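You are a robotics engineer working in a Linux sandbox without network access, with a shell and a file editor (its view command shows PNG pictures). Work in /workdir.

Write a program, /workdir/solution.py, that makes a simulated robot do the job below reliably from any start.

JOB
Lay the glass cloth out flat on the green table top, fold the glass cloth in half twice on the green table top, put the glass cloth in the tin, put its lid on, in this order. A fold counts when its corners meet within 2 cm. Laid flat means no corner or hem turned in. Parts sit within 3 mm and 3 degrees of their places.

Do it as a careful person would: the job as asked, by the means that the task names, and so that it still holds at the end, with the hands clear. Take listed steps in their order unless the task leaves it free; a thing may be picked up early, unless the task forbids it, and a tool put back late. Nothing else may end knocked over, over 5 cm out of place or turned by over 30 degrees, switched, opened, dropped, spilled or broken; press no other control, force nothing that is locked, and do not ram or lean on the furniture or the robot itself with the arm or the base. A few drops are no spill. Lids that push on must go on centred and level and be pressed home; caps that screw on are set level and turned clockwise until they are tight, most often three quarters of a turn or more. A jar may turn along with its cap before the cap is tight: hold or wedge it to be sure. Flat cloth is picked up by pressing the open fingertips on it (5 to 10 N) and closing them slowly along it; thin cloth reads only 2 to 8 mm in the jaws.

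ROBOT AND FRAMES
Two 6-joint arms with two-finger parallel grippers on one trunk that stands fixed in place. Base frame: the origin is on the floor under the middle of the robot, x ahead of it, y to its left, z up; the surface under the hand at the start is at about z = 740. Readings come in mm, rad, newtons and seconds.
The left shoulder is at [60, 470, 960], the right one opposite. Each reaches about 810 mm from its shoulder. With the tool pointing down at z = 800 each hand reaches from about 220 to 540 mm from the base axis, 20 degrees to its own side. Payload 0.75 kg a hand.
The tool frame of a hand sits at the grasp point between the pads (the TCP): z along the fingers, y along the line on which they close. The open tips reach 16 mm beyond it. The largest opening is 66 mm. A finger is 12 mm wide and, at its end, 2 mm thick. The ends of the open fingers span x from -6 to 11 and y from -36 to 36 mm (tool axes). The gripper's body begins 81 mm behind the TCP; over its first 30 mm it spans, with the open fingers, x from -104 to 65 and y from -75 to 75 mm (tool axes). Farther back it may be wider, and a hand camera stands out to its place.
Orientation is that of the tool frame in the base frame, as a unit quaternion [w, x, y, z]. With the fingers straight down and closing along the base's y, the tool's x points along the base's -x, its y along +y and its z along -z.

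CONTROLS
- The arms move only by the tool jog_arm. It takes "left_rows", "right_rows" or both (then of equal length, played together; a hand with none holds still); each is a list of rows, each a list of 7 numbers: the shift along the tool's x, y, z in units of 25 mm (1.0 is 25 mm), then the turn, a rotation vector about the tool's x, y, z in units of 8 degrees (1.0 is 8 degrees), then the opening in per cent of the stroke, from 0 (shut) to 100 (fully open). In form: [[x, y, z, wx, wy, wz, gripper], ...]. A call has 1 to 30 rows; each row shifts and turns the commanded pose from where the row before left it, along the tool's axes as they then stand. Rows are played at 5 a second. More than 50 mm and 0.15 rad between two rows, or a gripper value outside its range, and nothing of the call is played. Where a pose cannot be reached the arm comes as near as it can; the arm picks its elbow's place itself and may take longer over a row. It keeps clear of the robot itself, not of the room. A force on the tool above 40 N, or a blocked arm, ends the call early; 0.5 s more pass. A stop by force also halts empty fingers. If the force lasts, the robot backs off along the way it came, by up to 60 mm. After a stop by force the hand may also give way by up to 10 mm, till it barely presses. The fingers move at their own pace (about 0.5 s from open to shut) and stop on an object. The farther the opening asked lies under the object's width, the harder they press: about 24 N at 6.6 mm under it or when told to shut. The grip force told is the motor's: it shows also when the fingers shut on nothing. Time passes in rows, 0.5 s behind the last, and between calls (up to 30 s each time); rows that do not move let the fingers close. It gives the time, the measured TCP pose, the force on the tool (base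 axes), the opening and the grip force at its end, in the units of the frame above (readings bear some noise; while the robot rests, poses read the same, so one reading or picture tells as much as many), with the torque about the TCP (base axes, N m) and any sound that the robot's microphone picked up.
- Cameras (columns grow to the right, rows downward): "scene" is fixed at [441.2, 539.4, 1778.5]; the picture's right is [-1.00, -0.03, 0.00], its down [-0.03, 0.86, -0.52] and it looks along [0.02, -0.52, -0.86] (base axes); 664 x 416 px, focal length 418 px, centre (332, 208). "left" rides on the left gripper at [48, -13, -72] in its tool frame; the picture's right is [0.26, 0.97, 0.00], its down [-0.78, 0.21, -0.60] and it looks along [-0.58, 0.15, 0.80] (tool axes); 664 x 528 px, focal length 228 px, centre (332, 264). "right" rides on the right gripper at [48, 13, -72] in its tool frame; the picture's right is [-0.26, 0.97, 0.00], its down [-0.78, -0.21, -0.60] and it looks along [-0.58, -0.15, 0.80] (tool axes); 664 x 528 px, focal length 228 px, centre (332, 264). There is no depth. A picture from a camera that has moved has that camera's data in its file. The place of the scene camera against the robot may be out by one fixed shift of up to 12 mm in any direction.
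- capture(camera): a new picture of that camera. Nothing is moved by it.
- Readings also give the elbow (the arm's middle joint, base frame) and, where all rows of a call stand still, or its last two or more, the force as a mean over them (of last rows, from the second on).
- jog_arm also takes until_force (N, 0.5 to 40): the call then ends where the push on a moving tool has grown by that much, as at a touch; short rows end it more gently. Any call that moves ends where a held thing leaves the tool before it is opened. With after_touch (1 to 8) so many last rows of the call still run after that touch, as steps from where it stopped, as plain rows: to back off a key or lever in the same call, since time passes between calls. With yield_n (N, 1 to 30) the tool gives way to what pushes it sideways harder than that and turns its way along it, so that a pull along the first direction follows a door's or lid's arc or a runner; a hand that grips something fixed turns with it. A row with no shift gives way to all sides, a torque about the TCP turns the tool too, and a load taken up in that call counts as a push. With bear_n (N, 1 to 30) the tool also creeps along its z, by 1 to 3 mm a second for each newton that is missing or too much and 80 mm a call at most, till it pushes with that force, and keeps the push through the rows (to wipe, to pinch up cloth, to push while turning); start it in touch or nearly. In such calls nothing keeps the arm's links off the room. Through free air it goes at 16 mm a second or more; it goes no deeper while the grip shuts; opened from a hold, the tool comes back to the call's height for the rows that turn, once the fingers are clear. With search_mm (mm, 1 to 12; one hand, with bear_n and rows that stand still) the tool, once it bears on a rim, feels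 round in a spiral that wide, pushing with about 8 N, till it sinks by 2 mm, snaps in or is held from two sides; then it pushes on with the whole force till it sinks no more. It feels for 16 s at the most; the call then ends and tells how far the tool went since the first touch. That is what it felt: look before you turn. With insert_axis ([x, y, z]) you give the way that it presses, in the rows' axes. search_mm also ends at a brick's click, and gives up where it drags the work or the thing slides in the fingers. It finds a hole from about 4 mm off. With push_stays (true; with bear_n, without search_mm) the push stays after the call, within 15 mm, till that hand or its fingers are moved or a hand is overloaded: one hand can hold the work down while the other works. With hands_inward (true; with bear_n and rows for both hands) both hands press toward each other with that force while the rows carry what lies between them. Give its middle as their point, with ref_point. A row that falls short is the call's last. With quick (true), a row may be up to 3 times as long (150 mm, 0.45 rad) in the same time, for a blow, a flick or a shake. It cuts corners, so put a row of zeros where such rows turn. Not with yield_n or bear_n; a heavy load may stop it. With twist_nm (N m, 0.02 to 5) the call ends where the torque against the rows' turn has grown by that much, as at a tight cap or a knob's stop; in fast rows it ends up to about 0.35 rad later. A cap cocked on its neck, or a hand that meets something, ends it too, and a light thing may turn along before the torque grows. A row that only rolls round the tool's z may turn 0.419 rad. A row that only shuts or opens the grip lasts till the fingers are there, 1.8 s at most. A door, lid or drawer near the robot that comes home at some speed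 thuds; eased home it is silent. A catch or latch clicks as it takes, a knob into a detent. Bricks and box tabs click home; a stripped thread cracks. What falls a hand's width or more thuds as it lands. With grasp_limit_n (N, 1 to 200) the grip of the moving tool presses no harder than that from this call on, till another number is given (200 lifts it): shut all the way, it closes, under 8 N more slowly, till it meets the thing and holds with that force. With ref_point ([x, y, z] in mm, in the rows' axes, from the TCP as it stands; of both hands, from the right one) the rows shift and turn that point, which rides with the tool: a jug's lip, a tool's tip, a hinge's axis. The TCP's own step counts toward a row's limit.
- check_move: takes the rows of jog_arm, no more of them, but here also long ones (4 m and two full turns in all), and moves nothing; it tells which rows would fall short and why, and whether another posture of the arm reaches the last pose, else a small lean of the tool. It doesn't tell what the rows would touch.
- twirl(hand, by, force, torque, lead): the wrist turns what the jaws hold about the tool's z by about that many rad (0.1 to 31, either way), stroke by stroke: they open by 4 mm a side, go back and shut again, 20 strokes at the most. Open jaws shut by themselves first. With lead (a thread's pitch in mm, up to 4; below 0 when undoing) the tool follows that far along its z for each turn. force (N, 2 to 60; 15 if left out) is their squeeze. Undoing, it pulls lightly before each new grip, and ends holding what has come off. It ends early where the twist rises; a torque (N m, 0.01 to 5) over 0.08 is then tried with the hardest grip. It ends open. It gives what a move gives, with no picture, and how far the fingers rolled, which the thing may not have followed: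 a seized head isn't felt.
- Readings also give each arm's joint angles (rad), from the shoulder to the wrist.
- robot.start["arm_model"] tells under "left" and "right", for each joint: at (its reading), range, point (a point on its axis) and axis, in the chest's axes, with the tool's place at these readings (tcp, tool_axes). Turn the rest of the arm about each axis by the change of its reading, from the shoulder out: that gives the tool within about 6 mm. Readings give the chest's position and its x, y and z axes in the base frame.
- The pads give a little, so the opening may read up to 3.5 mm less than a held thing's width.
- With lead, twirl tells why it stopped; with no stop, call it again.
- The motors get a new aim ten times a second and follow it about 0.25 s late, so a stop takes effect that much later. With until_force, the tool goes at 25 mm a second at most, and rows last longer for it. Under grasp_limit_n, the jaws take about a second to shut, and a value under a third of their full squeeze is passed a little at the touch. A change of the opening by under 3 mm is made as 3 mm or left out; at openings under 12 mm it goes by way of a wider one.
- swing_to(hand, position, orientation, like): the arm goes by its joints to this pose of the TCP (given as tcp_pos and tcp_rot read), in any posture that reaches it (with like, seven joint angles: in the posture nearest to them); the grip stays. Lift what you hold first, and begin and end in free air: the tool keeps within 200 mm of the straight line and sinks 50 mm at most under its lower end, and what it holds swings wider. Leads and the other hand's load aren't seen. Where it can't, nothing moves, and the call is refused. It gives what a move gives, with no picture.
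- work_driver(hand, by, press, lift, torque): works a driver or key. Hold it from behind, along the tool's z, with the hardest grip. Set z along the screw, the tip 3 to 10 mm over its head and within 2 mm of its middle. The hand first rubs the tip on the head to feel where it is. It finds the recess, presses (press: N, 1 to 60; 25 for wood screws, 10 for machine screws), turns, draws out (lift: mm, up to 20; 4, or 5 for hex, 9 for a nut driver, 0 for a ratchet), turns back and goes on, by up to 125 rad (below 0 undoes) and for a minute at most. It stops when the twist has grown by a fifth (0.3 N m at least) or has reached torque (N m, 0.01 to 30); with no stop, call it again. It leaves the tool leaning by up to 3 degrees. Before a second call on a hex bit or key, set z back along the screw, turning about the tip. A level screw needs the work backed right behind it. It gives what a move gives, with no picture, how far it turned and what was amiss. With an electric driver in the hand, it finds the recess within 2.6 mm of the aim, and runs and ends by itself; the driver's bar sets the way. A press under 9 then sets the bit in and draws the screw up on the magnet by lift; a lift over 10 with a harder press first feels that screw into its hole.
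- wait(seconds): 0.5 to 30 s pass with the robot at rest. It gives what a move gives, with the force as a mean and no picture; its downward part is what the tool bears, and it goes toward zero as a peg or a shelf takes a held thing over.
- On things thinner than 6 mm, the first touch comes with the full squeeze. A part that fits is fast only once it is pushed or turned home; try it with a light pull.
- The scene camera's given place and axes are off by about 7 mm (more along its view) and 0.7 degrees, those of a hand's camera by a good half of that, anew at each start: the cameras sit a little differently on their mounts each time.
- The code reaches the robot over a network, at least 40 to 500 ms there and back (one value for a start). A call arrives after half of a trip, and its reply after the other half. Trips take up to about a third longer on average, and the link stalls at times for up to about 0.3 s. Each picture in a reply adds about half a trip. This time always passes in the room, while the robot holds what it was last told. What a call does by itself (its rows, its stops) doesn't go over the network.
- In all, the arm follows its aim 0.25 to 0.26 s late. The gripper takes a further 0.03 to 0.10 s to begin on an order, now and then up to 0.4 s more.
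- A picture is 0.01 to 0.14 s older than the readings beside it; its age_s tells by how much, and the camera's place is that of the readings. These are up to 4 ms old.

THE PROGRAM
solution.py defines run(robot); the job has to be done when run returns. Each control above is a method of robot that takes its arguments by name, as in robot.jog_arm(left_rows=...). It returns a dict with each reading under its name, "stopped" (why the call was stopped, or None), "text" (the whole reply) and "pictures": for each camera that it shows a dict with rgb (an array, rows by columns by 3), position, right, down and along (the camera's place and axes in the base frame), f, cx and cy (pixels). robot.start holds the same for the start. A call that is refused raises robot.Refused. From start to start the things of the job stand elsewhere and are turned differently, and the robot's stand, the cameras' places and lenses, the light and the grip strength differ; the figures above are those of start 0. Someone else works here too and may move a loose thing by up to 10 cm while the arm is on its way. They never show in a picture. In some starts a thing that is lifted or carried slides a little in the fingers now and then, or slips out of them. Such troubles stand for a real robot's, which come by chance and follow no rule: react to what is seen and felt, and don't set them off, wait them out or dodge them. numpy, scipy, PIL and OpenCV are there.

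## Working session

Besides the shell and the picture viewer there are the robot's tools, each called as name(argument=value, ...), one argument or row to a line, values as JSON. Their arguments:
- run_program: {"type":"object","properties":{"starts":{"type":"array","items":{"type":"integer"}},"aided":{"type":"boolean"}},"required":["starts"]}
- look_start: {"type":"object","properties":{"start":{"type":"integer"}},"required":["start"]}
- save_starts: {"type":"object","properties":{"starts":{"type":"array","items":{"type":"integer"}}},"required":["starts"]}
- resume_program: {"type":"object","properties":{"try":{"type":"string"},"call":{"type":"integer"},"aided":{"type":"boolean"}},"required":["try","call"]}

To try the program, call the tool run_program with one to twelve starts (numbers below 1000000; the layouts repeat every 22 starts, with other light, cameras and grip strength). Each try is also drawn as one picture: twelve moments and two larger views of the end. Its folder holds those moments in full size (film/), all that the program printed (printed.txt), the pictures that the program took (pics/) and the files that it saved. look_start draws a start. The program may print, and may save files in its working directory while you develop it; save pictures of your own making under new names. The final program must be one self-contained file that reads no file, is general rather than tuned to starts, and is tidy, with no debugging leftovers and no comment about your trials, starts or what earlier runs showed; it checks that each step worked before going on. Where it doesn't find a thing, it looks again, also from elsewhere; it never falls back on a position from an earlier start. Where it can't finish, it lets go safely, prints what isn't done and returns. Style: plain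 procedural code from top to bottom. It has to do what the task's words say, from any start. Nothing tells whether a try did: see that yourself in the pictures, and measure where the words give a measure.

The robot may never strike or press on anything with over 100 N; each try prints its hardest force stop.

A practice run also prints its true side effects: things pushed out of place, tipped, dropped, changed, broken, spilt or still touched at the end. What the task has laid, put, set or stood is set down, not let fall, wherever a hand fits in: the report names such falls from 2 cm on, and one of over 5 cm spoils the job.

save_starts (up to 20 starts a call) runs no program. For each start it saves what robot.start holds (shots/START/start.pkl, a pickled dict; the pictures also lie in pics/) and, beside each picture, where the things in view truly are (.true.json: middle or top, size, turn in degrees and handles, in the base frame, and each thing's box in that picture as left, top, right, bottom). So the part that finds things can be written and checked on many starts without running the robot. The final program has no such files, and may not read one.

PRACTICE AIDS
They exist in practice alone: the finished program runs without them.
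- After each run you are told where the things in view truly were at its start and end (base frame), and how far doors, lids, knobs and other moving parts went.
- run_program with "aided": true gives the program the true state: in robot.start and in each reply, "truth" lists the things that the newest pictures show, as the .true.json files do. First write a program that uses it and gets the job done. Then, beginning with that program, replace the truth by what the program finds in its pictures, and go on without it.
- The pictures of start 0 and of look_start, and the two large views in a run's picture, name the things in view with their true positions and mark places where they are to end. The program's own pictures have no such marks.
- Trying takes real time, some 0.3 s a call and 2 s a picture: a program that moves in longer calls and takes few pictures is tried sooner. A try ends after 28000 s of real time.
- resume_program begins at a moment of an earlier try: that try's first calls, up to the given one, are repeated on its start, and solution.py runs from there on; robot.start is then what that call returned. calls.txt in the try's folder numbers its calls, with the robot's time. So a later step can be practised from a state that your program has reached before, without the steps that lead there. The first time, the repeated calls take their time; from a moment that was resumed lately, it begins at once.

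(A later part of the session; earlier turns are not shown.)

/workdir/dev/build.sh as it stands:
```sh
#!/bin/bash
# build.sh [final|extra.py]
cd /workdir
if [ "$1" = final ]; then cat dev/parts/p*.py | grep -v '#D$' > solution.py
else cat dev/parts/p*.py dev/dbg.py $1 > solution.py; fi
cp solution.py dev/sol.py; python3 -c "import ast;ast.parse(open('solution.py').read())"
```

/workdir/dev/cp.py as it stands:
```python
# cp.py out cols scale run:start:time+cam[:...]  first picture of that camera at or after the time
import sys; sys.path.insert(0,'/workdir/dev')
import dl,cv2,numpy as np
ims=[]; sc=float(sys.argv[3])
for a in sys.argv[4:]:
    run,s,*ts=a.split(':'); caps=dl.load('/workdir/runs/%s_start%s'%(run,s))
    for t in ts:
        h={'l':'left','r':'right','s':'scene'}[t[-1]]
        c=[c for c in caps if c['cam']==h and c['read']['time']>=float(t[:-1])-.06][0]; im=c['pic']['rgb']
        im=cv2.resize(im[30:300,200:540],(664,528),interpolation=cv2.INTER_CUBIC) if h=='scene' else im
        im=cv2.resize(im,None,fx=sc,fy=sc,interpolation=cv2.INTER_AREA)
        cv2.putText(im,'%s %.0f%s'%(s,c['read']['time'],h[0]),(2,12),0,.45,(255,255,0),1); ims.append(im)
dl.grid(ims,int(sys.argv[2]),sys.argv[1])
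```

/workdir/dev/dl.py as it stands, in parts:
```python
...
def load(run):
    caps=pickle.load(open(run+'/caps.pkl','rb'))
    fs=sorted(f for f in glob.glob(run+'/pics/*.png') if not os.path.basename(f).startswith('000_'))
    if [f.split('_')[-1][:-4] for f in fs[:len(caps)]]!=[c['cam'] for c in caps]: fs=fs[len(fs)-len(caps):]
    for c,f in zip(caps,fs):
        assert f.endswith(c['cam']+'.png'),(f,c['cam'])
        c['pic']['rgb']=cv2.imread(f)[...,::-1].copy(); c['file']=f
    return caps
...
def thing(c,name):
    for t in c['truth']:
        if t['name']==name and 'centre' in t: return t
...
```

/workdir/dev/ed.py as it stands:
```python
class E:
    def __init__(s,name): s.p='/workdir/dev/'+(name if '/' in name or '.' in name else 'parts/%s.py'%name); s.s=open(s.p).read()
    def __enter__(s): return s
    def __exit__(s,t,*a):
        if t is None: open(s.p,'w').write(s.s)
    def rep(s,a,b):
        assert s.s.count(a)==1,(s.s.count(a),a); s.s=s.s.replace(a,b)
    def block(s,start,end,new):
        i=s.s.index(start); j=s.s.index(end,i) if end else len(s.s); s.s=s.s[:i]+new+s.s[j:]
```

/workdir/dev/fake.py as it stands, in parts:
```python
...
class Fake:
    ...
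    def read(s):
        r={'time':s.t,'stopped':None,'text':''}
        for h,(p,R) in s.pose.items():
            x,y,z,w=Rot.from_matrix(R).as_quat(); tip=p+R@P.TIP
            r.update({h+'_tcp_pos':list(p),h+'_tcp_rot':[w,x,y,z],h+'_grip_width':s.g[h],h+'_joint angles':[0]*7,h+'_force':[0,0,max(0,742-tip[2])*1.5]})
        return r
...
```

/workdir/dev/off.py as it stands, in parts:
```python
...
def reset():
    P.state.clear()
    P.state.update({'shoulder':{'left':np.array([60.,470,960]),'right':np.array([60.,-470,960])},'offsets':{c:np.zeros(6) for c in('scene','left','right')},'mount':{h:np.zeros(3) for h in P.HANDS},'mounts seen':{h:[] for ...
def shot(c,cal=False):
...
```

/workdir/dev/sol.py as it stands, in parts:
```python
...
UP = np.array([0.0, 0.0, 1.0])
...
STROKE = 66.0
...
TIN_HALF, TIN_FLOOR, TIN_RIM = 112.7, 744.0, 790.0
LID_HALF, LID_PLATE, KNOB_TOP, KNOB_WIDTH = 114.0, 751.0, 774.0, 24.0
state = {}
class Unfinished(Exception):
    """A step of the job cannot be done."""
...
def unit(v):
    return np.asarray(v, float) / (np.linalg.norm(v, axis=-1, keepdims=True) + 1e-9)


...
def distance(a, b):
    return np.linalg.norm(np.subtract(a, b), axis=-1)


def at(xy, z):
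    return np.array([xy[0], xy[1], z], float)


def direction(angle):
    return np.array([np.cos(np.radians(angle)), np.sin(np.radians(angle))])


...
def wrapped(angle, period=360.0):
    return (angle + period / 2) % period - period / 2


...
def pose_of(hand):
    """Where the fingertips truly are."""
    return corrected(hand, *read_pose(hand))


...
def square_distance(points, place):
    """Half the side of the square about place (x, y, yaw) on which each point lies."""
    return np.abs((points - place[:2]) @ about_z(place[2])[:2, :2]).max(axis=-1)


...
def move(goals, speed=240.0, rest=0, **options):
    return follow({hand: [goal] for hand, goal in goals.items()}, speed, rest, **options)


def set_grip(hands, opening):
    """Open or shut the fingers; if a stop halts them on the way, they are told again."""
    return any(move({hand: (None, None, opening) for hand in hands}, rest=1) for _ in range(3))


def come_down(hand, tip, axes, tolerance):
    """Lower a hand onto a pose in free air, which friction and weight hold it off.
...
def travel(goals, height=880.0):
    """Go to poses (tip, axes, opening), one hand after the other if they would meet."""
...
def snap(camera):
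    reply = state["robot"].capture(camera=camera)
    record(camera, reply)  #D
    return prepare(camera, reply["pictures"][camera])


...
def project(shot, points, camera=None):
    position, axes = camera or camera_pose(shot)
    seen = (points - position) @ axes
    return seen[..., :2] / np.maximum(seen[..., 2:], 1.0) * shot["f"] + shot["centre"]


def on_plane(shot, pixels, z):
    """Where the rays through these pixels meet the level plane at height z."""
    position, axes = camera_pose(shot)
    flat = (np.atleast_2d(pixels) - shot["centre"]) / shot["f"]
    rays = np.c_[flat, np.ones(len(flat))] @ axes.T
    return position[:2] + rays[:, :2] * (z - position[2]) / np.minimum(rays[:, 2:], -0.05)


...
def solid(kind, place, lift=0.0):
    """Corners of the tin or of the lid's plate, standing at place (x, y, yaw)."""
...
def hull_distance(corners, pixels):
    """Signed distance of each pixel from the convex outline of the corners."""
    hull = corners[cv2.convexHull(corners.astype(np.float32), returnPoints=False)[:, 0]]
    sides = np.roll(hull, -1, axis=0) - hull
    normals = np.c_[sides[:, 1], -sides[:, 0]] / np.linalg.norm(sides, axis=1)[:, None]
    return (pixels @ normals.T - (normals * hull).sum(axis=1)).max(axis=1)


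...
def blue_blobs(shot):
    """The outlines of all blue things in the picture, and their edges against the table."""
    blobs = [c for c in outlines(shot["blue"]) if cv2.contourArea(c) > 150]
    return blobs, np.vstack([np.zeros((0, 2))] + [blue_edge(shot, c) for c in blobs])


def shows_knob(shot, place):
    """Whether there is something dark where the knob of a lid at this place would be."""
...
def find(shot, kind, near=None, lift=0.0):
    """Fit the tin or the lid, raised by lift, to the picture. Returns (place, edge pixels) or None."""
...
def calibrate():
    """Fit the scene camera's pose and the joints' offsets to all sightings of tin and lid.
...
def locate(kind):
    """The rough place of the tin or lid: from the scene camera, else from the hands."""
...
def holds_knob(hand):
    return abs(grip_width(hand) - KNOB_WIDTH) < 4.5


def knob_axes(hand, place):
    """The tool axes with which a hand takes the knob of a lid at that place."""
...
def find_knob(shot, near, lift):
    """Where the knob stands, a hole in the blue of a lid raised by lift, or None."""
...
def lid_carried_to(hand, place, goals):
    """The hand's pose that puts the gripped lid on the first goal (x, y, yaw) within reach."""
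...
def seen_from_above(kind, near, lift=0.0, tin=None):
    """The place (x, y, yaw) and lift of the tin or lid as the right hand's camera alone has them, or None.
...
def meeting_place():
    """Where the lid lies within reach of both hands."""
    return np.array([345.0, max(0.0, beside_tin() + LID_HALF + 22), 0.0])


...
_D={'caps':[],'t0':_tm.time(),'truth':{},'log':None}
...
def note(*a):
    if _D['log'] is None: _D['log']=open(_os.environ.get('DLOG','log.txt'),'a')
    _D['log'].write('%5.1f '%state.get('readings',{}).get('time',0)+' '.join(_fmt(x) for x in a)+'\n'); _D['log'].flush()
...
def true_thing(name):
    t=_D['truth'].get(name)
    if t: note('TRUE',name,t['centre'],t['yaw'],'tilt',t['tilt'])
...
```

```bash
cd /workdir; cat > dev/w1.py <<'E'
import sys,re,glob,numpy as np
rows=[]
for run in sys.argv[1:]:
  for f in sorted(glob.glob('runs/%s_start*/log.txt'%run)):
    cur={}; n=0; st=[]
    for l in open(f):
        if ' ROUND 0' in l: n=0
        if ' stroke ' in l: st.append(l.split()[2:])
        if ' ENDS ' in l:
            tag=l.split()[2]; v=[np.array(x.split(),float) for x in re.findall(r'\(([-\d. ]+)\)',l)]
            if tag=='taken': cur={}; n+=1; st=[]
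            cur[tag]=v; 
            if tag=='done' and 'laid' in cur:
                t=cur['taken']; d=v; m=float(l.split('max ')[1].split()[0]); lp=float(l.split('lp ')[1].split()[0])
                k=np.argsort([t[0][2],t[1][2]])
                free=l.split()[3]; sk=[s for s in st if s[0][0]==free]
                rows.append((cur['laid'][-1][0],'%s n%d taken g %.1f/%.1f laid g %.1f/%.1f  z %3.0f %3.0f  tip %3.0f | done %s %s lp %2.0f max %2.0f  beyond %s'%(f.split('/')[1].replace('_start',':').ljust(6),n,*t[-1],*cur['laid'][-1],t[k[0]][2],t[k[1]][2],cur['laid'][4][0],d[k[0]].astype(int),d[k[1]].astype(int),lp,m,sk and sk[-1][-1])))
for r in sorted(rows): print(r[1])
E
python3 dev/w1.py 054 050 049 048
```

```text
048:11 n1 taken g 1.5/2.6 laid g 1.5/2.6  z   0  28  tip -32 | done [-172 -214    2] [ 33 -20   1] lp  4 max 282  beyond []
050:36 n2 taken g 2.3/1.8 laid g 2.1/1.8  z   3   8  tip -34 | done [-6 -8 11] [  0 -10  10] lp 10 max 15  beyond 2.47
048:10 n1 taken g 2.2/5.5 laid g 2.2/5.2  z  10  15  tip -31 | done [-58 -24  17] [-44 -22  10] lp  8 max 67  beyond []
049:10 n1 taken g 2.2/4.1 laid g 2.2/4.1  z  12  29  tip -35 | done [13  5  3] [29  2  1] lp  3 max 30  beyond 75.5
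049:6  n1 taken g 2.2/2.5 laid g 2.2/2.5  z   5  15  tip -38 | done [ 18 -20   3] [ 22 -16   1] lp  3 max 29  beyond 67.5
050:37 n2 taken g 2.3/2.0 laid g 2.2/2.0  z   7  14  tip -27 | done [0 8 8] [12 10  1] lp  2 max 17  beyond 16.0
054:47 n1 taken g 2.2/10.7 laid g 2.2/10.7  z   2  23  tip -47 | done [-34  14  13] [ 8 23  5] lp 40 max 48  beyond 9.3
049:5  n1 taken g 2.3/4.1 laid g 2.3/3.9  z  14  24  tip -31 | done [6 6 5] [16  4  1] lp  1 max 16  beyond 62.2
049:8  n1 taken g 2.3/2.3 laid g 2.3/2.3  z  12  13  tip -36 | done [-12   2  14] [-6  0  8] lp  2 max 17  beyond 64.5
050:35 n1 taken g 2.5/1.8 laid g 2.3/1.8  z  12  14  tip -32 | done [-8  8  9] [-2  8  2] lp  4 max 14  beyond 8.7
049:4  n1 taken g 2.4/4.9 laid g 2.4/4.9  z   6  12  tip -29 | done [ 4  2 11] [22  4  8] lp 16 max 27  beyond 71.9
049:9  n1 taken g 2.4/3.6 laid g 2.4/2.4  z  10  11  tip -25 | done [ 15 -10  10] [18 -5  1] lp  6 max 22  beyond 62.4
054:58 n1 taken g 2.6/3.5 laid g 2.5/3.4  z   0   1  tip -37 | done [-30   6  13] [-10   8  15] lp 10 max 33  beyond 4.7
048:13 n1 taken g 2.6/6.2 laid g 2.6/4.6  z   7  18  tip -34 | done [-14   8  13] [8 5 5] lp  7 max 24  beyond []
049:3  n4 taken g 2.6/2.9 laid g 2.6/2.9  z  11  31  tip -28 | done [4 4 9] [25  4  1] lp  9 max 29  beyond 68.3
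050:41 n1 taken g 2.6/6.3 laid g 2.6/4.3  z   8  25  tip -25 | done [ 0 16  2] [18 16  2] lp  2 max 25  beyond 20.7
054:49 n4 taken g 2.7/4.4 laid g 2.6/4.2  z   1  11  tip -58 | done [-44 -10  14] [-24 -10  19] lp  8 max 47  beyond 2.91
049:0  n1 taken g 2.7/4.6 laid g 2.7/4.6  z  11  18  tip -26 | done [ 0 -3 10] [26 -6  1] lp  5 max 28  beyond 69.9
050:38 n3 taken g 2.7/4.3 laid g 2.7/1.9  z   8   8  tip -23 | done [4 2 9] [-18   0  12] lp 11 max 26  beyond 6.8
048:6  n1 taken g 2.8/4.3 laid g 2.8/4.0  z  12  17  tip -36 | done [-15   0   6] [  8 -13  10] lp  6 max 27  beyond []
048:3  n1 taken g 2.9/4.3 laid g 2.9/4.3  z   7  16  tip -31 | done [-12   2   9] [-2 -2 11] lp  2 max 14  beyond []
049:1  n1 taken g 2.9/2.7 laid g 2.9/2.7  z  -1  13  tip -23 | done [16 -4 17] [ 20 -10  10] lp  1 max 25  beyond 71.2
054:57 n1 taken g 2.9/4.2 laid g 2.9/4.0  z  -2  28  tip -48 | done [-24  10  19] [18 10  1] lp  2 max 47  beyond 25.1
049:7  n1 taken g 3.0/2.0 laid g 3.0/1.7  z   5   7  tip -29 | done [-4 12  3] [ 2 10  3] lp 13 max 19  beyond 54.4
050:29 n1 taken g 2.9/2.2 laid g 3.0/1.9  z  -8  11  tip -26 | done [-14   0  19] [-10   4   6] lp  2 max 21  beyond 4.3
050:39 n1 taken g 3.0/2.5 laid g 3.0/2.5  z  12  19  tip -27 | done [-4 -8 11] [10 -6  8] lp  2 max 15  beyond 5.5
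054:43 n1 taken g 3.0/2.6 laid g 3.0/2.6  z  -3  26  tip -51 | done [-8  0 19] [2 4 3] lp 18 max 21  beyond 15.6
054:45 n1 taken g 4.1/4.7 laid g 3.1/4.3  z  13  20  tip -49 | done [-4  1  7] [-8  0  5] lp 29 max 29  beyond 15.1
048:9  n1 taken g 3.1/6.2 laid g 3.4/6.0  z  13  26  tip -30 | done [-10   2   9] [-4 -2  7] lp  2 max 11  beyond []
054:48 n1 taken g 3.4/6.2 laid g 3.4/5.7  z   0   7  tip -47 | done [-20   1  18] [-14  -6  15] lp  9 max 27  beyond 6.1
054:46 n1 taken g 3.5/3.0 laid g 3.5/3.0  z   1  29  tip -41 | done [-7 -2 19] [ 2 -4  4] lp  2 max 20  beyond 6.1
054:44 n1 taken g 3.7/5.9 laid g 3.7/5.6  z   7  27  tip -45 | done [ 1 -5 12] [ 4 -9  4] lp  6 max 12  beyond 6.1
054:42 n1 taken g 6.0/6.5 laid g 4.4/4.4  z  -3   1  tip -45 | done [-3 -4 17] [ 1 -5 14] lp  3 max 17  beyond 8.1
049:2  n1 taken g 6.2/7.1 laid g 4.6/4.8  z   0  17  tip -21 | done [22  2 15] [28 -2  1] lp  5 max 31  beyond 75.2
048:4  n1 taken g 7.7/4.2 laid g 8.0/4.2  z   8  13  tip -30 | done [-114 -208   10] [  8 -10  16] lp  2 max 237  beyond []
048:7  n1 taken g 9.6/4.3 laid g 9.6/4.3  z  10  15  tip -32 | done [-140 -169   29] [ 0 -4 12] lp  2 max 221  beyond []
048:0  n1 taken g 9.9/4.6 laid g 9.9/4.6  z   5  14  tip -32 | done [-122 -168   11] [ 6 -6 15] lp  6 max 209  beyond []
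048:8  n1 taken g 10.3/4.2 laid g 10.4/4.0  z  -5  18  tip -33 | done [-140 -180    9] [ 0  1 10] lp  8 max 230  beyond []
```

```bash
cd /workdir; for v in 12 13 14 15 16; do echo v$v; grep -E '"free": \(|GRIP_DEPTH =|FAR_END =' dev/parts_v$v/p[56].py | cut -c20-220; done; python3 dev/pn.py strip 050 | cut -c1-200;  python3 dev/pn.py strip 054 | cut -c1-200
```

```text
v12
v13
:           "free": (2, 44.0, -11.0, 14.0, 2.0, 8.0), "joined": (2, 44.0, -11.0, 12.0, 0.0, 1.0)}
v14
:           "free": (2, 44.0, -11.0, 14.0, 2.0, 8.0), "joined": (2, 44.0, -11.0, 12.0, 0.0, 1.0)}
:FAR_END = 434.0
:GRIP_DEPTH = 33.0
v15
:           "free": (2, 43.0, -14.0, (0.0, 14.0), 2.5, 8.0), "joined": (2, 43.0, -14.0, (0.0, 12.0), 0.5, 1.0)}
:FAR_END = 434.0
:GRIP_DEPTH = 28.0
v16
:           "free": (2, 38.0, -14.0, (0.0, 14.0), 2.5, 8.0), "joined": (2, 38.0, -14.0, (0.0, 12.0), 0.5, 1.0),
:FAR_END = 434.0
:GRIP_DEPTH = 29.0
050:29  r 334 F  6.8 z 2.9 ro  3 d  6.3 [g17 in +2 F10] [g13 in +1 F 9]  4.0> 2.9   out  (-11 0 -8) (-2 13 11)  top-bot [-1, 1, 5]
050:30  r 283 F  9.7 z 1.7 ro  3 d  4.5 [g19 in +1 F 2] [g19 in +2 F 9]  5.3> 1.5 L back  (-10 6 -6) (3 9 12)  top-bot [1, 3, 5]
050:30  r 340 F  8.8 z 1.2 ro  2 d  5.1 [g19 in +3 F12] [g14 in +3 F14]  1.5> 1.5   back  (-6 6 -2) (4 8 11)  top-bot [0, -3, 5]
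050:30  r 389 F  8.1 z 0.9 ro  3 d  6.4 [g18 in +2 F13] [g14 in +3 F10]  1.5> 1.5   back  (-9 3 -3) (5 9 12)  top-bot [-1, -3, 6]
050:30  r 443 F 11.3 z 1.1 ro  3 d  5.3 [g17 in +1 F14] [g12 in +1 F12]  2.0> 2.0   back  (-14 8 -3) (4 8 8)  top-bot [1, -5, 6]
050:33  l 504 F 11.8 z 1.4 ro -3 d  6.5 [g18 in +0 F13] [g16 in -0 F14]  6.2> 1.9   back  (-15 5 -7) (1 16 13)  top-bot [-7, 3, 10]
050:33  l 564 F  6.7 z 1.2 ro -3 d  3.2 [g19 in +1 F10] [g12 in +0 F 7]  6.5> 1.7   back  (-6 2 -4) (2 12 11)  top-bot [-8, 6, 1]
050:34  l 209 F  9.2 z 2.5 ro -3 d  7.3 [g17 in -1 F 3] [g17 in +1 F14]  1.8> 1.6 L back  (-19 16 -8) (-5 13 17)  top-bot [4, 0, 5]
050:34  l 260 F  6.9 z 1.6 ro -2 d  6.4 [g17 in -1 F10] [g14 in +1 F10]  5.7> 1.6   back  (-17 2 -4) (-3 3 10)  top-bot [-1, 4, 3]
050:34  l 326 F  6.8 z 2.4 ro -3 d  6.9 [g19 in -0 F15] [g14 in -0 F13]  5.5> 1.9   back  (-3 6 14) (-3 2 -2)  top-bot [1, 5, 4]
050:34  l 372 F  7.2 z 1.2 ro -2 d  6.4 [g19 in -0 F11] [g13 in -1 F10]  1.9> 1.9   back  (-16 18 -4) (-2 4 13)  top-bot [-2, -1, 4]
050:35  l 297 F 14.3 z 4.8 ro -3 d  6.8 [g19 in +1 F 4] [g19 in +2 F 5]  7.0> 2.5 L out  (-1 21 12) (0 20 14)  top-bot [6, -3, 12]
050:36  l 343 F 11.4 z 4.5 ro -3 d  8.8 [g17 in -3 F14] [g14 in -2 F11]  3.1> 2.1   back  (-10 17 2) (-4 33 13)  top-bot [4, 0, 2]
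050:36  l 418 F  8.3 z 4.1 ro -3 d 2.99 [g17 in -1 F12] [g14 in -1 F11]  2.3> 2.3   out  (3 8 8) (2 3 3)  top-bot [3, 2, 1]
050:37  l 295 F 12.5 z 3.0 ro -4 d  4.0 [g17 in -1 F10] [g14 in +1 F 9]  6.7> 2.0   back  (-20 1 -3) (-1 0 -7)  top-bot [-4, 3, 2]
050:37  l 371 F  9.3 z 2.1 ro -3 d  7.2 [g18 in -2 F12] [g12 in -2 F11]  6.1> 2.3   out  (-2 1 7) (3 17 14)  top-bot [-2, 9, 1]
050:38  l 459 F 12.8 z 1.5 ro -4 d  4.9 [g18 in +0 F16] [g15 in +1 F16]  1.9> 1.6   back  (-8 15 0) (-3 18 12)  top-bot [-5, 1, 9]
050:38  l 507 F 14.0 z 1.8 ro -4 d  7.0 [g19 in +1 F13] [g13 in +1 F13]  6.2> 1.9   back  (-9 15 -1) (-4 17 13)  top-bot [-6, 1, 1]
050:38  l 557 F -0.2 z13.9 ro -3 d  5.4 [g19 in +3 F 2] [g14 in +2 F 2]  0.0> 0.0   out  (-10 28 8) (-6 26 8)  top-bot [-13, -2, 2]
050:39  l 228 F 10.0 z 2.7 ro -4 d  5.9 [g18 in -3 F12] [g14 in -2 F 1]  3.0> 3.0 L out  (0 15 12) (1 9 19)  top-bot [7, 0, 3]
050:40  l 544 F  9.4 z 2.2 ro -3 d  5.9 [g19 in -3 F11] [g14 in -3 F 9]  1.9> 1.9   back  (-4 5 12) (-5 -10 7)  top-bot [2, 5, 7]
050:41  l 275 F 11.0 z 2.0 ro -3 d  8.8 [g18 in -2 F12] [g14 in -1 F12]  4.6> 2.6 L out  (-7 10 25) (-8 21 8)  top-bot [-7, 2, 0]
054:42  l 290 F  8.0 z 3.9 ro -3 d 10.2 [g23 in -2 F12] [g14 in -2 F 9]  7.0> 6.0   out  (-6 12 -3) (-6 11 1)  top-bot [4, -1, 5]
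054:43  l 354 F 11.1 z 5.1 ro -3 d 15.2 [g23 in -4 F12] [g13 in -4 F 9]  3.0> 3.0   out  (-7 7 -3) (-7 5 26)  top-bot [11, -2, 17]
054:44  l 314 F  6.9 z 2.8 ro -3 d  8.7 [g24 in +3 F 7] [g15 in +2 F 4]  3.7> 3.7   out  (-6 7 7) (-4 3 27)  top-bot [1, -2, 10]
054:45  l 328 F  9.8 z 2.3 ro -2 d 14.2 [g22 in +0 F16] [g12 in -1 F14]  4.9> 4.1   out  (-5 12 20) (-4 12 13)  top-bot [13, 0, 1]
054:46  l 318 F  6.7 z-0.1 ro -2 d 11.0 [g24 in +2 F11] [g15 in +1 F10]  4.0> 3.5   out  (-3 14 1) (-2 12 29)  top-bot [10, -12, 17]
054:47  l 308 F  7.9 z 1.4 ro -2 d 15.1 [g23 in +0 F10] [g13 in -2 F 9]  5.5> 3.7   back  (-1 13 -1) (-1 -9 34)  top-bot [-6, -15, 15]
054:47  l 562 F  7.6 z 1.8 ro -2 d 13.9 [g22 in -3 F10] [g14 in -3 F 9]  2.2> 2.2   out  (-1 12 2) (0 6 23)  top-bot [-2, -5, 10]
054:48  l 573 F 12.1 z 1.8 ro -2 d  9.6 [g23 in -1 F13] [g13 in -3 F12]  3.5> 3.4   out  (-2 8 7) (-1 14 0)  top-bot [2, -3, 2]
054:49  r 309 F 11.3 z 1.7 ro  3 d 12.3 [g22 in +1 F11] [g10 in +2 F 9] 10.0> 9.9   back  (-4 13 18) (-2 11 0)  top-bot [12, -1, 4]
054:49  r 357 F  9.8 z 0.6 ro  3 d 11.5 [g22 in +3 F10] [g12 in +2 F 8]  8.5> 7.7   back  (-1 9 12) (1 6 0)  top-bot [3, -2, 4]
054:49  r 408 F  9.0 z 0.6 ro  3 d 12.6 [g22 in +2 F10] [g13 in -0 F 9]  8.8> 7.5   back  (-1 9 13) (1 9 -1)  top-bot [3, -1, 4]
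054:49  r 458 F  9.3 z 1.3 ro  3 d 12.8 [g23 in +4 F 8] [g14 in +2 F 8]  2.7> 2.7   out  (1 10 11) (3 10 1)  top-bot [-1, 1, 5]
054:57  l 306 F 16.6 z 4.5 ro -2 d 15.2 [g23 in -2 F16] [g13 in -4 F14]  2.9> 2.9   out  (-2 16 -2) (-1 15 28)  top-bot [4, -4, 17]
054:58  l 342 F 15.4 z 4.5 ro -3 d 12.1 [g23 in -1 F16] [g13 in -3 F16]  2.6> 2.6   out  (1 19 1) (1 17 0)  top-bot [1, -2, 2]
```

```bash
cd /workdir; cat > dev/ea.py <<'E'
import sys,re,glob,numpy as np
for f in sorted(glob.glob('runs/%s_start*/log.txt'%sys.argv[1])):
    L=open(f).read().split('\n'); 
    R=[i for i,l in enumerate(L) if ' ROUND ' in l]+[len(L)]
    for a,b in zip(R,R[1:]):
        seg=L[a:b]
        if float(seg[0].split()[-1])<0.97: continue
        t=[x for x in seg if 'TRUE NOW' in x][0]; c=np.array(re.findall(r'-?\d+',t[t.index('(('):]),float).reshape(4,3)
        o=[np.argmax(c[:,:2]@d) for d in ([-1,1],[-1,-1],[1,-1],[1,1])]; c=c[o]
        sides=np.linalg.norm(c-np.roll(c,-1,0),axis=1)
        fl=[x for x in seg if 'flat?' in x][0]; v=[np.array(x.split(),float).round().astype(int).tolist() for x in re.findall(r'\[([^\]]*)\]',fl)]
        act=' '.join(x.split()[1]+(' '+x.split()[2][0]+x[x.index('['):x.index(']')+1] if x.split()[1]=='EAR' else '') for x in seg if len(x.split())>1 and x.split()[1] in('EAR','lay','TURN','grips','SLIPPED'))
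        print(f.split('start')[1][:2],seg[0].split()[0].rjust(5),'z',(c[:,2]-741).astype(int).tolist(),'sides',sides.astype(int).tolist(),t.split()[4],'| seen',*v,'|',act)
E
python3 dev/ea.py 054 | sed 's/, /,/g'
```

```text
42 126.7 z [0,0,9,1] sides [331,350,350,316] 0.96 | seen [341,356,355,347] [4,2,10,2] [4,2,4,8] | lay
42 174.2 z [0,2,4,6] sides [355,354,355,351] 1.00 | seen [357,356,351,355] [8,2,1,0] [4,1,3,1] | grips
43 151.4 z [0,15,4,1] sides [344,349,348,286] 0.93 | seen | lay
43 204.5 z [2,16,4,4] sides [347,350,342,352] 1.00 | seen [354,356,357,363] [2,12,2,15] [2,1,5,2] | EAR r[277.9 -165.4] EAR l[631.7 208.9]
43 236.5 z [2,15,4,1] sides [349,347,347,347] 1.00 | seen [356,353,353,361] [4,8,1,11] [2,1,5,2] | gripsTraceback (most recent call last):
  File "/workdir/dev/ea.py", line 11, in <module>
    fl=[x for x in seg if 'flat?' in x][0]; v=[np.array(x.split(),float).round().astype(int).tolist() for x in re.findall(r'\[([^\]]*)\]',fl)]
       ~~~~~~~~~~~~~~~~~~~~~~~~~~~~~~~~^^^
IndexError: list index out of range
```

```bash
cd /workdir; sed -i "s/        fl=\[x for x in seg if 'flat?' in x\]\[0\];/        fl=([x for x in seg if 'flat?' in x]+[''])[0];/" dev/ea.py; python3 dev/ea.py 054 | sed 's/, /,/g' | tail -n +6; awk '$1>204 && $1<237' runs/054_start43/log.txt | grep -E "EAR|pressed|landing|  \. " | cut -c1-130 | head -24
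```

```text
43 598.6 z [2,0,0,4] sides [353,354,343,343] 0.98 | seen | 
44 140.7 z [0,8,10,12] sides [300,353,346,301] 0.96 | seen [357,347,348,356] [-11,2,7,0] [23,1,3,35] | lay
44 196.6 z [5,8,10,6] sides [350,352,350,355] 0.99 | seen [359,349,360,358] [7,5,6,1] [4,1,1,2] | grips
45 123.3 z [1,0,6,1] sides [351,346,349,351] 0.98 | seen [354,351,349,354] [4,1,4,4] [2,1,3,2] | grips
45 202.9 z [0,0,8,0] sides [353,335,348,351] 0.96 | seen [372,353,312,358] [1,15,6,5] [1,15,4,2] | lay
45 246.8 z [0,1,0,0] sides [352,355,350,343] 0.99 | seen [358,357,357,342] [2,5,5,3] [1,1,2,4] | grips
46 230.9 z [5,14,3,7] sides [346,341,350,348] 0.98 | seen [353,356,351,353] [6,11,1,4] [2,1,3,1] | grips
47 128.9 z [0,21,4,1] sides [334,336,351,321] 0.97 | seen [350,360,354,347] [9,16,3,11] [5,3,4,2] | EAR r[235.1 -201.8]
47 147.0 z [0,17,4,1] sides [337,336,351,321] 0.96 | seen [350,358,354,347] [10,15,3,11] [7,4,4,1] | lay
47 191.4 z [0,17,4,0] sides [344,345,345,346] 0.99 | seen [351,359,356,359] [6,13,8,7] [4,2,4,1] | EAR r[274.9 -177.2]
47 209.2 z [0,15,4,0] sides [345,343,345,346] 0.98 | seen [351,355,356,360] [8,12,8,8] [6,3,4,1] | grips
47 374.8 z [0,0,8,1] sides [346,334,318,319] 0.97 | seen [356,338,351,366] [7,10,4,31] [2,4,4,1] | EAR l[589.1 166.6]
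47 388.8 z [0,0,8,1] sides [347,335,315,319] 0.97 | seen [358,340,348,365] [8,9,3,30] [3,4,4,2] | lay
47 471.2 z [14,5,5,14] sides [332,352,346,324] 1.00 | seen [362,359,348,360] [1,5,3,5] [12,1,5,7] | grips
48 323.1 z [8,0,6,17] sides [348,357,334,328] 0.97 | seen [348,352,358,357] [2,3,5,26] [3,2,3,2] | EAR l[657.0 224.4]
48 337.7 z [7,0,6,18] sides [351,357,334,336] 0.98 | seen [353,350,349,358] [4,4,4,18] [2,2,3,4] | lay
48 382.3 z [12,0,7,18] sides [348,350,340,340] 0.99 | seen [352,350,351,360] [7,2,2,17] [2,1,2,2] | EAR l[616.7 171.7]
48 396.5 z [12,0,8,18] sides [349,350,338,336] 0.98 | seen [352,351,346,358] [7,3,1,17] [2,1,4,5] | lay
48 439.3 z [11,0,2,22] sides [349,353,336,328] 0.99 | seen [354,354,353,361] [6,4,3,22] [2,1,2,1] | EAR l[618.1 211.5]
48 454.1 z [10,0,2,17] sides [350,352,341,337] 0.99 | seen [356,354,348,359] [7,5,2,14] [1,1,4,3] | grips
49 100.9 z [0,2,9,0] sides [348,352,287,275] 0.95 | seen | lay
49 164.7 z [0,8,0,1] sides [314,350,353,347] 0.97 | seen [344,357,357,350] [11,5,4,9] [3,1,4,10] | lay
49 210.2 z [1,5,0,6] sides [349,352,345,348] 0.98 | seen [358,359,350,346] [7,10,7,-3] [4,1,3,2] | grips
57 110.7 z [0,8,4,0] sides [338,337,351,347] 0.97 | seen [353,348,350,362] [6,16,3,9] [7,1,4,2] | EAR r[250.5 -203.6]
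57 130.3 z [0,6,4,0] sides [333,345,351,346] 0.97 | seen [353,346,351,362] [7,11,2,10] [10,1,4,2] | lay
57 177.1 z [0,13,8,0] sides [347,335,342,346] 0.98 | seen [357,352,341,362] [11,13,2,8] [4,1,3,5] | EAR l[234.8 112.0] EAR r[284.2 -242.0]
57 207.8 z [0,10,8,0] sides [346,342,342,344] 0.97 | seen [356,351,342,361] [12,7,2,9] [4,1,3,5] | grips
57 516.6 z [25,9,0,0] sides [326,291,328,322] 0.91 | seen | lay
57 557.2 z [17,2,3,4] sides [349,345,312,312] 0.95 | seen [354,347,350,360] [11,6,-3,33] [3,3,3,3] | EAR l[258.5 138.5] EAR l[618.2 141.8]
57 583.9 z [12,2,3,0] sides [349,346,306,313] 0.96 | seen | 
58 245.4 z [8,0,0,14] sides [344,352,341,341] 0.99 | seen [357,351,354,353] [8,8,9,3] [3,1,3,2] | grips
60 142.3 z [7,0,8,8] sides [326,342,345,334] 0.95 | seen | lay
60 190.0 z [14,0,8,7] sides [342,338,344,345] 0.99 | seen [354,352,355,354] [5,6,14,4] [2,2,1,2] | EAR l[613.6 -18.5]
60 205.5 z [14,3,8,8] sides [338,340,341,344] 0.98 | seen [352,354,355,351] [6,6,18,4] [2,4,2,2] | lay
60 309.1 z [3,16,8,7] sides [345,340,344,346] 0.99 | seen [358,352,355,353] [3,5,5,10] [2,2,2,2] | lay
60 352.8 z [0,12,7,6] sides [350,341,345,346] 0.99 | seen [360,354,349,352] [1,4,0,10] [2,4,1,2] | TURN
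60 556.0 z [5,0,10,2] sides [349,338,341,346] 0.96 | seen [361,347,346,353] [4,7,9,4] [2,8,2,4] | grips
204.5   . l [435.5 188.5 1005.3] lag [-1.50 3.1 -9.1] hd -89 tl 15 ro -1 F [0.10 -0.10 -2.20] g 65.4 w620
204.5   . r [440.0 -187.9 1011.3] lag [2.95 -2.45 -3.1] hd 89 tl 15 ro 1 F [5.5 3.9 0.80] g 65.9 w620
209.4   . r [305.1 -137.2 822.6] lag [1.85 0.90 7.6] hd 136 tl -0 ro 4 F [0.90 0.30 1.40] g 65.9 w631
209.4 EAR right [277.9 -165.4] 11.5
211.1   . r [313.4 -123.4 757.8] lag [-4.0 -0.50 4.8] hd 137 tl -0 ro 5 F [-2.60 -2.90 0.30] g 12.3 w633
213.3   . r [319.1 -121.1 757.8] lag [-2.24 1.29 4.8] hd 137 tl -0 ro 5 F [-2.50 -3.7 2.00] g 12.3 w637
213.3 landing right=[1.72 1.79 17.8]
215.1   . r [319.9 -120.4 742.4] lag [0.76 5.0 6.5] hd 137 tl -0 ro 4 F [0.80 1.70 1.20] g 12.3 w640
215.1 pressed right=([-1.45 2.06 2.37] 0.51)
216.7   . r [319.5 -121.5 740.8] lag [1.86 5.8 8.9] hd 137 tl -0 ro 4 F [0.40 2.50 8.4] g 12.0 w643
216.7 pressed right=([-1.81 0.91 0.75] 6.3)
219.4   . r [305.1 -141.8 740.5] lag [5.2 4.6 6.6] hd 137 tl 0 ro -2 F [4.0 5.3 3.9] g 63.4 w653
221.0   . r [298.4 -151.2 825.4] lag [-1.55 -4.9 -4.6] hd 137 tl -0 ro -0 F [0.20 -0.50 -3.3] g 63.7 w656
223.6   . l [594.5 187.7 821.9] lag [0.24 -5.5 6.9] hd -43 tl 17 ro 4 F [0.70 -0.90 0.90] g 65.4 w659
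223.6 EAR left [631.7 208.9] 14.7
225.3   . l [589.7 166.0 755.2] lag [-2.28 -0.64 2.16] hd -43 tl 16 ro 4 F [-6.6 4.2 1.70] g 11.7 w661
227.5   . l [593.9 167.9 754.8] lag [-0.37 0.62 1.79] hd -43 tl 16 ro 4 F [-6.9 3.2 1.70] g 11.7 w663
227.5 landing left=[1.91 1.26 14.8]
229.6   . l [596.4 166.2 746.3] lag [8.0 -4.4 15.5] hd -43 tl 18 ro 5 F [2.00 -0.10 10.6] g 11.5 w667
229.6 pressed left=([2.20 -1.07 6.3] 8.5)
232.2   . l [605.8 176.2 745.6] lag [-0.39 -13.4 12.7] hd -44 tl 18 ro -2 F [-5.3 0.80 6.3] g 63.7 w675
233.9   . l [599.7 185.5 812.8] lag [-6.5 -4.0 -17.2] hd -43 tl 15 ro -3 F [0.80 -0.50 -1.60] g 63.7 w680
236.5   . l [453.9 208.2 1008.5] lag [0.67 1.64 -5.9] hd -89 tl 15 ro -0 F [6.1 -3.1 -0.10] g 63.7 w684
236.5   . r [450.2 -165.6 1015.9] lag [-3.0 -1.34 1.50] hd 90 tl 15 ro 0 F [-5.5 -3.9 -3.5] g 63.7 w684
```

```bash
cd /workdir; cat dev/off.py; python3 - <<'E'
import sys,glob,pickle,numpy as np
for f in sorted(glob.glob('runs/05[04]_start*/caps.pkl')+glob.glob('runs/049_start*/caps.pkl')):
    last={}; out=[]
    for c in pickle.load(open(f,'rb')):
        for t in c['truth'] or []:
            if t['name'] in('tin',) and 'centre' in t:
                p=np.array(t['centre'][:2])
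                if t['name'] in last and np.linalg.norm(p-last[t['name']][0])>6: out.append('%s %s->%s t %.0f-%.0f'%(t['name'],last[t['name']][0],p,last[t['name']][1],c['read']['time']))
                last[t['name']]=(p,c['read']['time'])
    if out: print(f.split('/')[1],out)
E
```

```text
# offline helpers
import os,sys,glob,pickle
os.environ['DLOG']='/tmp/dlog.txt'; os.environ['DPRE']='/tmp/dd/d'
os.system('rm -rf /tmp/dd /tmp/dlog.txt; mkdir -p /tmp/dd')
sys.path.insert(0,'/workdir/dev')
import numpy as np, cv2, dl
import sol as P
np.set_printoptions(suppress=True,linewidth=200,precision=1)
def reset():
    P.state.clear()
    P.state.update({'shoulder':{'left':np.array([60.,470,960]),'right':np.array([60.,-470,960])},'offsets':{c:np.zeros(6) for c in('scene','left','right')},'mount':{h:np.zeros(3) for h in P.HANDS},'mounts seen':{h:[] for h in P.HANDS},'table colour':{},'sightings':[],'adrift':set()})
def shot(c,cal=False):
    P.state['readings']=c['read']
    s=P.prepare(c['cam'],c['pic'])
    if cal:
        P.state['offsets']=c['cal']['offsets']; P.state['mount']=dict(c['cal']['mount'])
        for k in('tin','top'):
            if c['cal'].get(k) is not None: P.state[k]=c['cal'][k]
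    for t in c['truth'] or []:
        if 'centre' in t: P._D['truth'][t['name']]=t
    return s
def sheet(out,cols=6,sc=1.,pat='/tmp/dd/d*.png'):
    ims=[cv2.imread(f) for f in sorted(glob.glob(pat))]
    dl.grid([cv2.resize(i,None,fx=sc,fy=sc,interpolation=cv2.INTER_AREA)[...,::-1] for i in ims],cols,out)
049_start16 ['tin [ 410. -180.]->[ 433. -212.] t 456-507']
049_start5 ['tin [ 410. -280.]->[ 410. -294.] t 69-110', 'tin [ 410. -294.]->[ 403. -296.] t 427-434', 'tin [ 403. -296.]->[ 395. -300.] t 462-477']
049_start8 ['tin [ 410. -280.]->[ 413. -292.] t 88-135']
050_start30 ['tin [ 410. -280.]->[ 414. -292.] t 79-134']
054_start43 ['tin [ 410. -380.]->[ 410. -395.] t 554-599']
054_start46 ['tin [ 407. -381.]->[ 413. -378.] t 533-540']
054_start49 ['tin [ 410. -280.]->[ 422. -311.] t 570-629']
```

```bash
cd /workdir; cp -r dev/parts dev/parts_v17b 2>/dev/null; rm -rf dev/parts_v17b
PYTHONPATH=dev python3 - <<'E'
from ed import E
with E('p2') as e:
    e.rep('''                if near is None:
                    likely = shows_knob(shot, place) == (kind == "lid")
''','''                if near is None:
                    as_lid = cv2.minAreaRect(on_plane(shot, blob, LID_PLATE).astype(np.float32))[0]
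                    likely = (shows_knob(shot, place) or shows_knob(shot, np.array(as_lid))) == (kind == "lid")
''')
    e.rep('''    A sighting is a thing at rest with its edges in pictures from several cameras.
''','''    A sighting is a thing at rest with its edges in pictures from several cameras. Returns the misfit for each.
''')
    e.rep('''[s["place"] for s in sightings], fit.cost)  #D
''','''[s["place"] for s in sightings], fit.cost)  #D
    return fit.cost / len(sightings)
''')
with E('p4') as e:
    e.rep('''    Returns its place, or None if the first camera does not see it.
''','''    Returns its place, or None if the first camera does not see it or the views don't agree.
''')
    e.rep('''    state["sightings"].append({"kind": kind, "place": place, "views": views})
    calibrate()
''','''    offsets = dict(state["offsets"])
    state["sightings"].append({"kind": kind, "place": place, "views": views})
    if calibrate() > 5:
        state["offsets"], state["sightings"] = offsets, state["sightings"][:-1]
        return None
''')
E
grep -h calibrated runs/04[0-9]*/log.txt runs/05*/log.txt | awk '{print int($NF)}' | sort -n | uniq -c | tr '\n' ';'
dev/build.sh; cat > dev/t16.py <<'E'
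from off import *
import json,time
bad=0;n=0
for f in sorted(glob.glob('/workdir/runs/05[04]_start*')+glob.glob('/workdir/runs/04[89]_start*')):
    caps=dl.load(f); reset(); c=caps[0]; s=shot(c); out=[]
    for kind,name in(('tin','tin'),('lid','tin lid')):
        r=P.find(s,kind); t=dl.thing(c,name)
        e=None if r is None or t is None else np.linalg.norm(r[0][:2]-t['centre'][:2]); out.append(e and round(e))
    n+=1
    if None in out or max(out)>45: print(f,out)
print(n)
E
cd dev; python3 t16.py
```

```text
     41 0;    218 1;     72 2;     15 3;      2 4;      1 47;      1 71;/workdir/runs/054_start48 [56, 20]
48
```

```bash
cd /workdir; python3 dev/cp.py a 3 0.66 054:46:490.7r:484.1r:505.1r 054:44:574.1r:551.2r 054:42:453.3r
```

```text
(no output)
```

View /workdir/view/a.png

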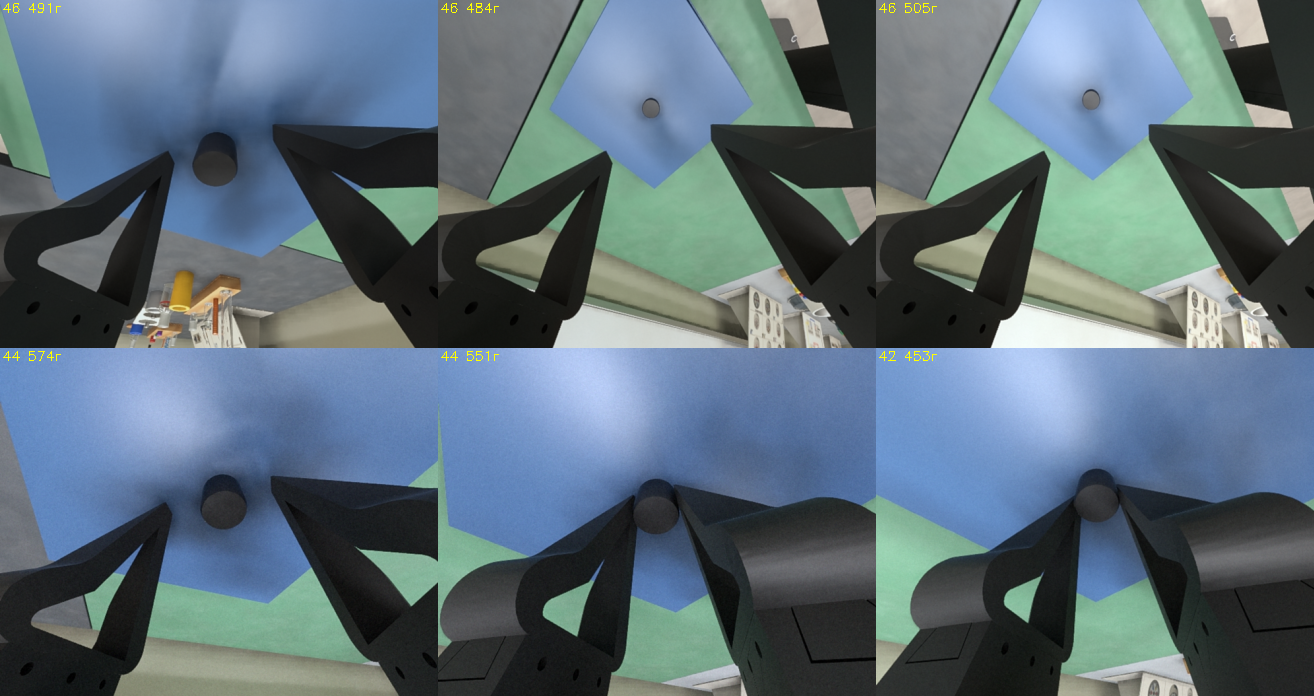

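```bash
cd /workdir; PYTHONPATH=dev python3 - <<'E'
from ed import E
with E('p4') as e:
    e.block('def find_knob(','def lid_carried_to(','''def find_knob(shot, near, lift):
    """Where the knob stands, a hole in the blue of a lid raised by lift, or None."""
    knob = np.array([at(KNOB_WIDTH / 2 * direction(angle), z + lift)
                     for angle in range(0, 360, 15) for z in (LID_PLATE, KNOB_TOP)])
    blobs, nesting = cv2.findContours(shot["blue"].astype(np.uint8), cv2.RETR_CCOMP, cv2.CHAIN_APPROX_NONE)
    for blob, (*_, parent) in zip(blobs, nesting[0] if blobs else ()):
        rim = blob[:, 0] + 0.5
        spread = on_plane(shot, rim, (LID_PLATE + KNOB_TOP) / 2 + lift + 2)
        middle, size, _ = cv2.minAreaRect(spread.astype(np.float32))
        if parent >= 0 and 20 < min(size) < 33 and max(size) < 55 and distance(middle, near[:2]) < 90:
            return least_squares(lambda place: hull_distance(project(shot, knob + at(place, 0)), rim),
                                 middle, loss="soft_l1").x
    return None


def take_knob(hand, place, lift=0.0, goal=None):
    """Grip the lid, which lies lift over the table, by its knob, in the posture for a goal. Returns where it lies."""
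    for _ in range(6):
        axes, top = knob_axes(hand, place if goal is None else goal), KNOB_TOP + lift
        travel({hand: (at(place, top + 75), axes, STROKE)})
        shot = snap(hand)
        found, knob = find(shot, "lid", place, lift), find_knob(shot, place, lift)
        true_thing("tin lid"); note("knob at", knob)  #D
        if not found and knob is None:
            place = locate("lid")
            continue
        seen = found[0] if found else place
        if knob is not None and distance(knob, seen[:2]) > 8:
            seen = np.r_[knob, seen[2]]
        place, moved = seen, distance(seen[:2], place[:2])
        if moved > 25:
            continue
        tip = at(place, top - 7) + 8 * axes[:, 2]
        come_down(hand, tip, axes, tolerance=2.5)
        knob = find_knob(snap(hand), place, lift)
        true_thing("tin lid"); note("knob between", knob, pose_of(hand)[0])  #D
        set_grip([hand], 0)
        if holds_knob(hand):
            knob, closing = place[:2] if knob is None else knob, unit(axes[:2, 1])
            return np.r_[knob + (pose_of(hand)[0][:2] - knob) @ closing * closing, place[2]]
        set_grip([hand], STROKE)
        move({hand: (tip + 90 * UP, axes, STROKE)})
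    raise Unfinished("the lid's knob cannot be gripped")


''')
with E('p7') as e:
    e.block('def seen_from_above(','def meeting_place(','''def seen_from_above(shot, **things):
    """Fit the tin, the lid or the lid on the tin, each as (x, y, yaw, lift), to the outline in one picture.

    Returns them in that order, or None if they don't fit.
    """
    guess = np.array(list(things.values()))
    edge = blue_blobs(shot)[1]
    edge = edge[square_distance(on_plane(shot, edge, TIN_RIM), guess[0]) < 140]
    true_thing("tin"); true_thing("tin lid")  #D
    if len(edge) < 100:
        return None
    trust = np.array([[0.2, 0.2, 0.2, 0.5 if len(things) == 1 or kind == "lid" else 20] for kind in things])

    def misfits(values):
        places = values.reshape(-1, 4)
        off = [hull_distance(project(shot, solid(kind, place, place[3])), edge) for kind, place in zip(things, places)]
        return np.r_[np.min(off, axis=0), (trust * (places - guess)).ravel()]

    fit = least_squares(misfits, guess.ravel(), loss="soft_l1", f_scale=0.5)
    note("above", list(things), fit.x, np.percentile(np.abs(fit.fun), [50, 75, 90]), len(edge))  #D
    return list(fit.x.reshape(-1, 4)) if np.percentile(np.abs(fit.fun), 75) < 0.8 * len(things) else None


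''')
E
dev/build.sh; cat > dev/t17.py <<'E'
from off import *
import re
for f in sorted(glob.glob('/workdir/runs/054_start*')+glob.glob('/workdir/runs/04[389]_start*')):
    L=open(f+'/log.txt').read().split('\n')
    ev=[(float(l.split()[0]),l) for l in L if ' above tin ' in l or ' LID ' in l or ' nudged ' in l]
    if not ev: continue
    caps=dl.load(f); reset(); print(f[-11:]); [shot(c) for c in caps[:6]]
    for t,l in ev:
        if 'nudged' in l: continue
        c=[c for c in caps if c['cam']=='right' and abs(c['read']['time']-t)<.06][-1]; s=shot(c,True); n0=len(open('/tmp/dlog.txt').read().split('\n'))
        if 'above' in l:
            r=P.seen_from_above(s,tin=np.r_[P.state['tin'],0]); tin=r[0]; continue
        T,D=P._D['truth']['tin'],P._D['truth']['tin lid']; g=tin+[0,0,0,41]
        a=P.seen_from_above(s,lid=g); b=P.seen_from_above(s,tin=tin,lid=g)
        q=[x.split('] [')[-1].split(']')[0] for x in open('/tmp/dlog.txt').read().split('\n')[n0-1:] if 'above' in x]
        print('  %.0f true off'%t,np.subtract(D['centre'],T['centre'])[:2],'z',D['centre'][2],'yaw',P.wrapped(D['yaw']-T['yaw'],90),'| alone',a and round(a[0][3]-tin[3],1),q[0],'| both',b and (b[1]-b[0]),b and (b[0]-tin)[:2],q[1])
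E
cd dev; python3 t17.py
```

```text
/043_start6Traceback (most recent call last):
  File "/workdir/dev/t17.py", line 10, in <module>
    c=[c for c in caps if c['cam']=='right' and abs(c['read']['time']-t)<.06][-1]; s=shot(c,True); n0=len(open('/tmp/dlog.txt').read().split('\n'))
                                                                                                          ~~~~^^^^^^^^^^^^^^^^^
FileNotFoundError: [Errno 2] No such file or directory: '/tmp/dlog.txt'
```

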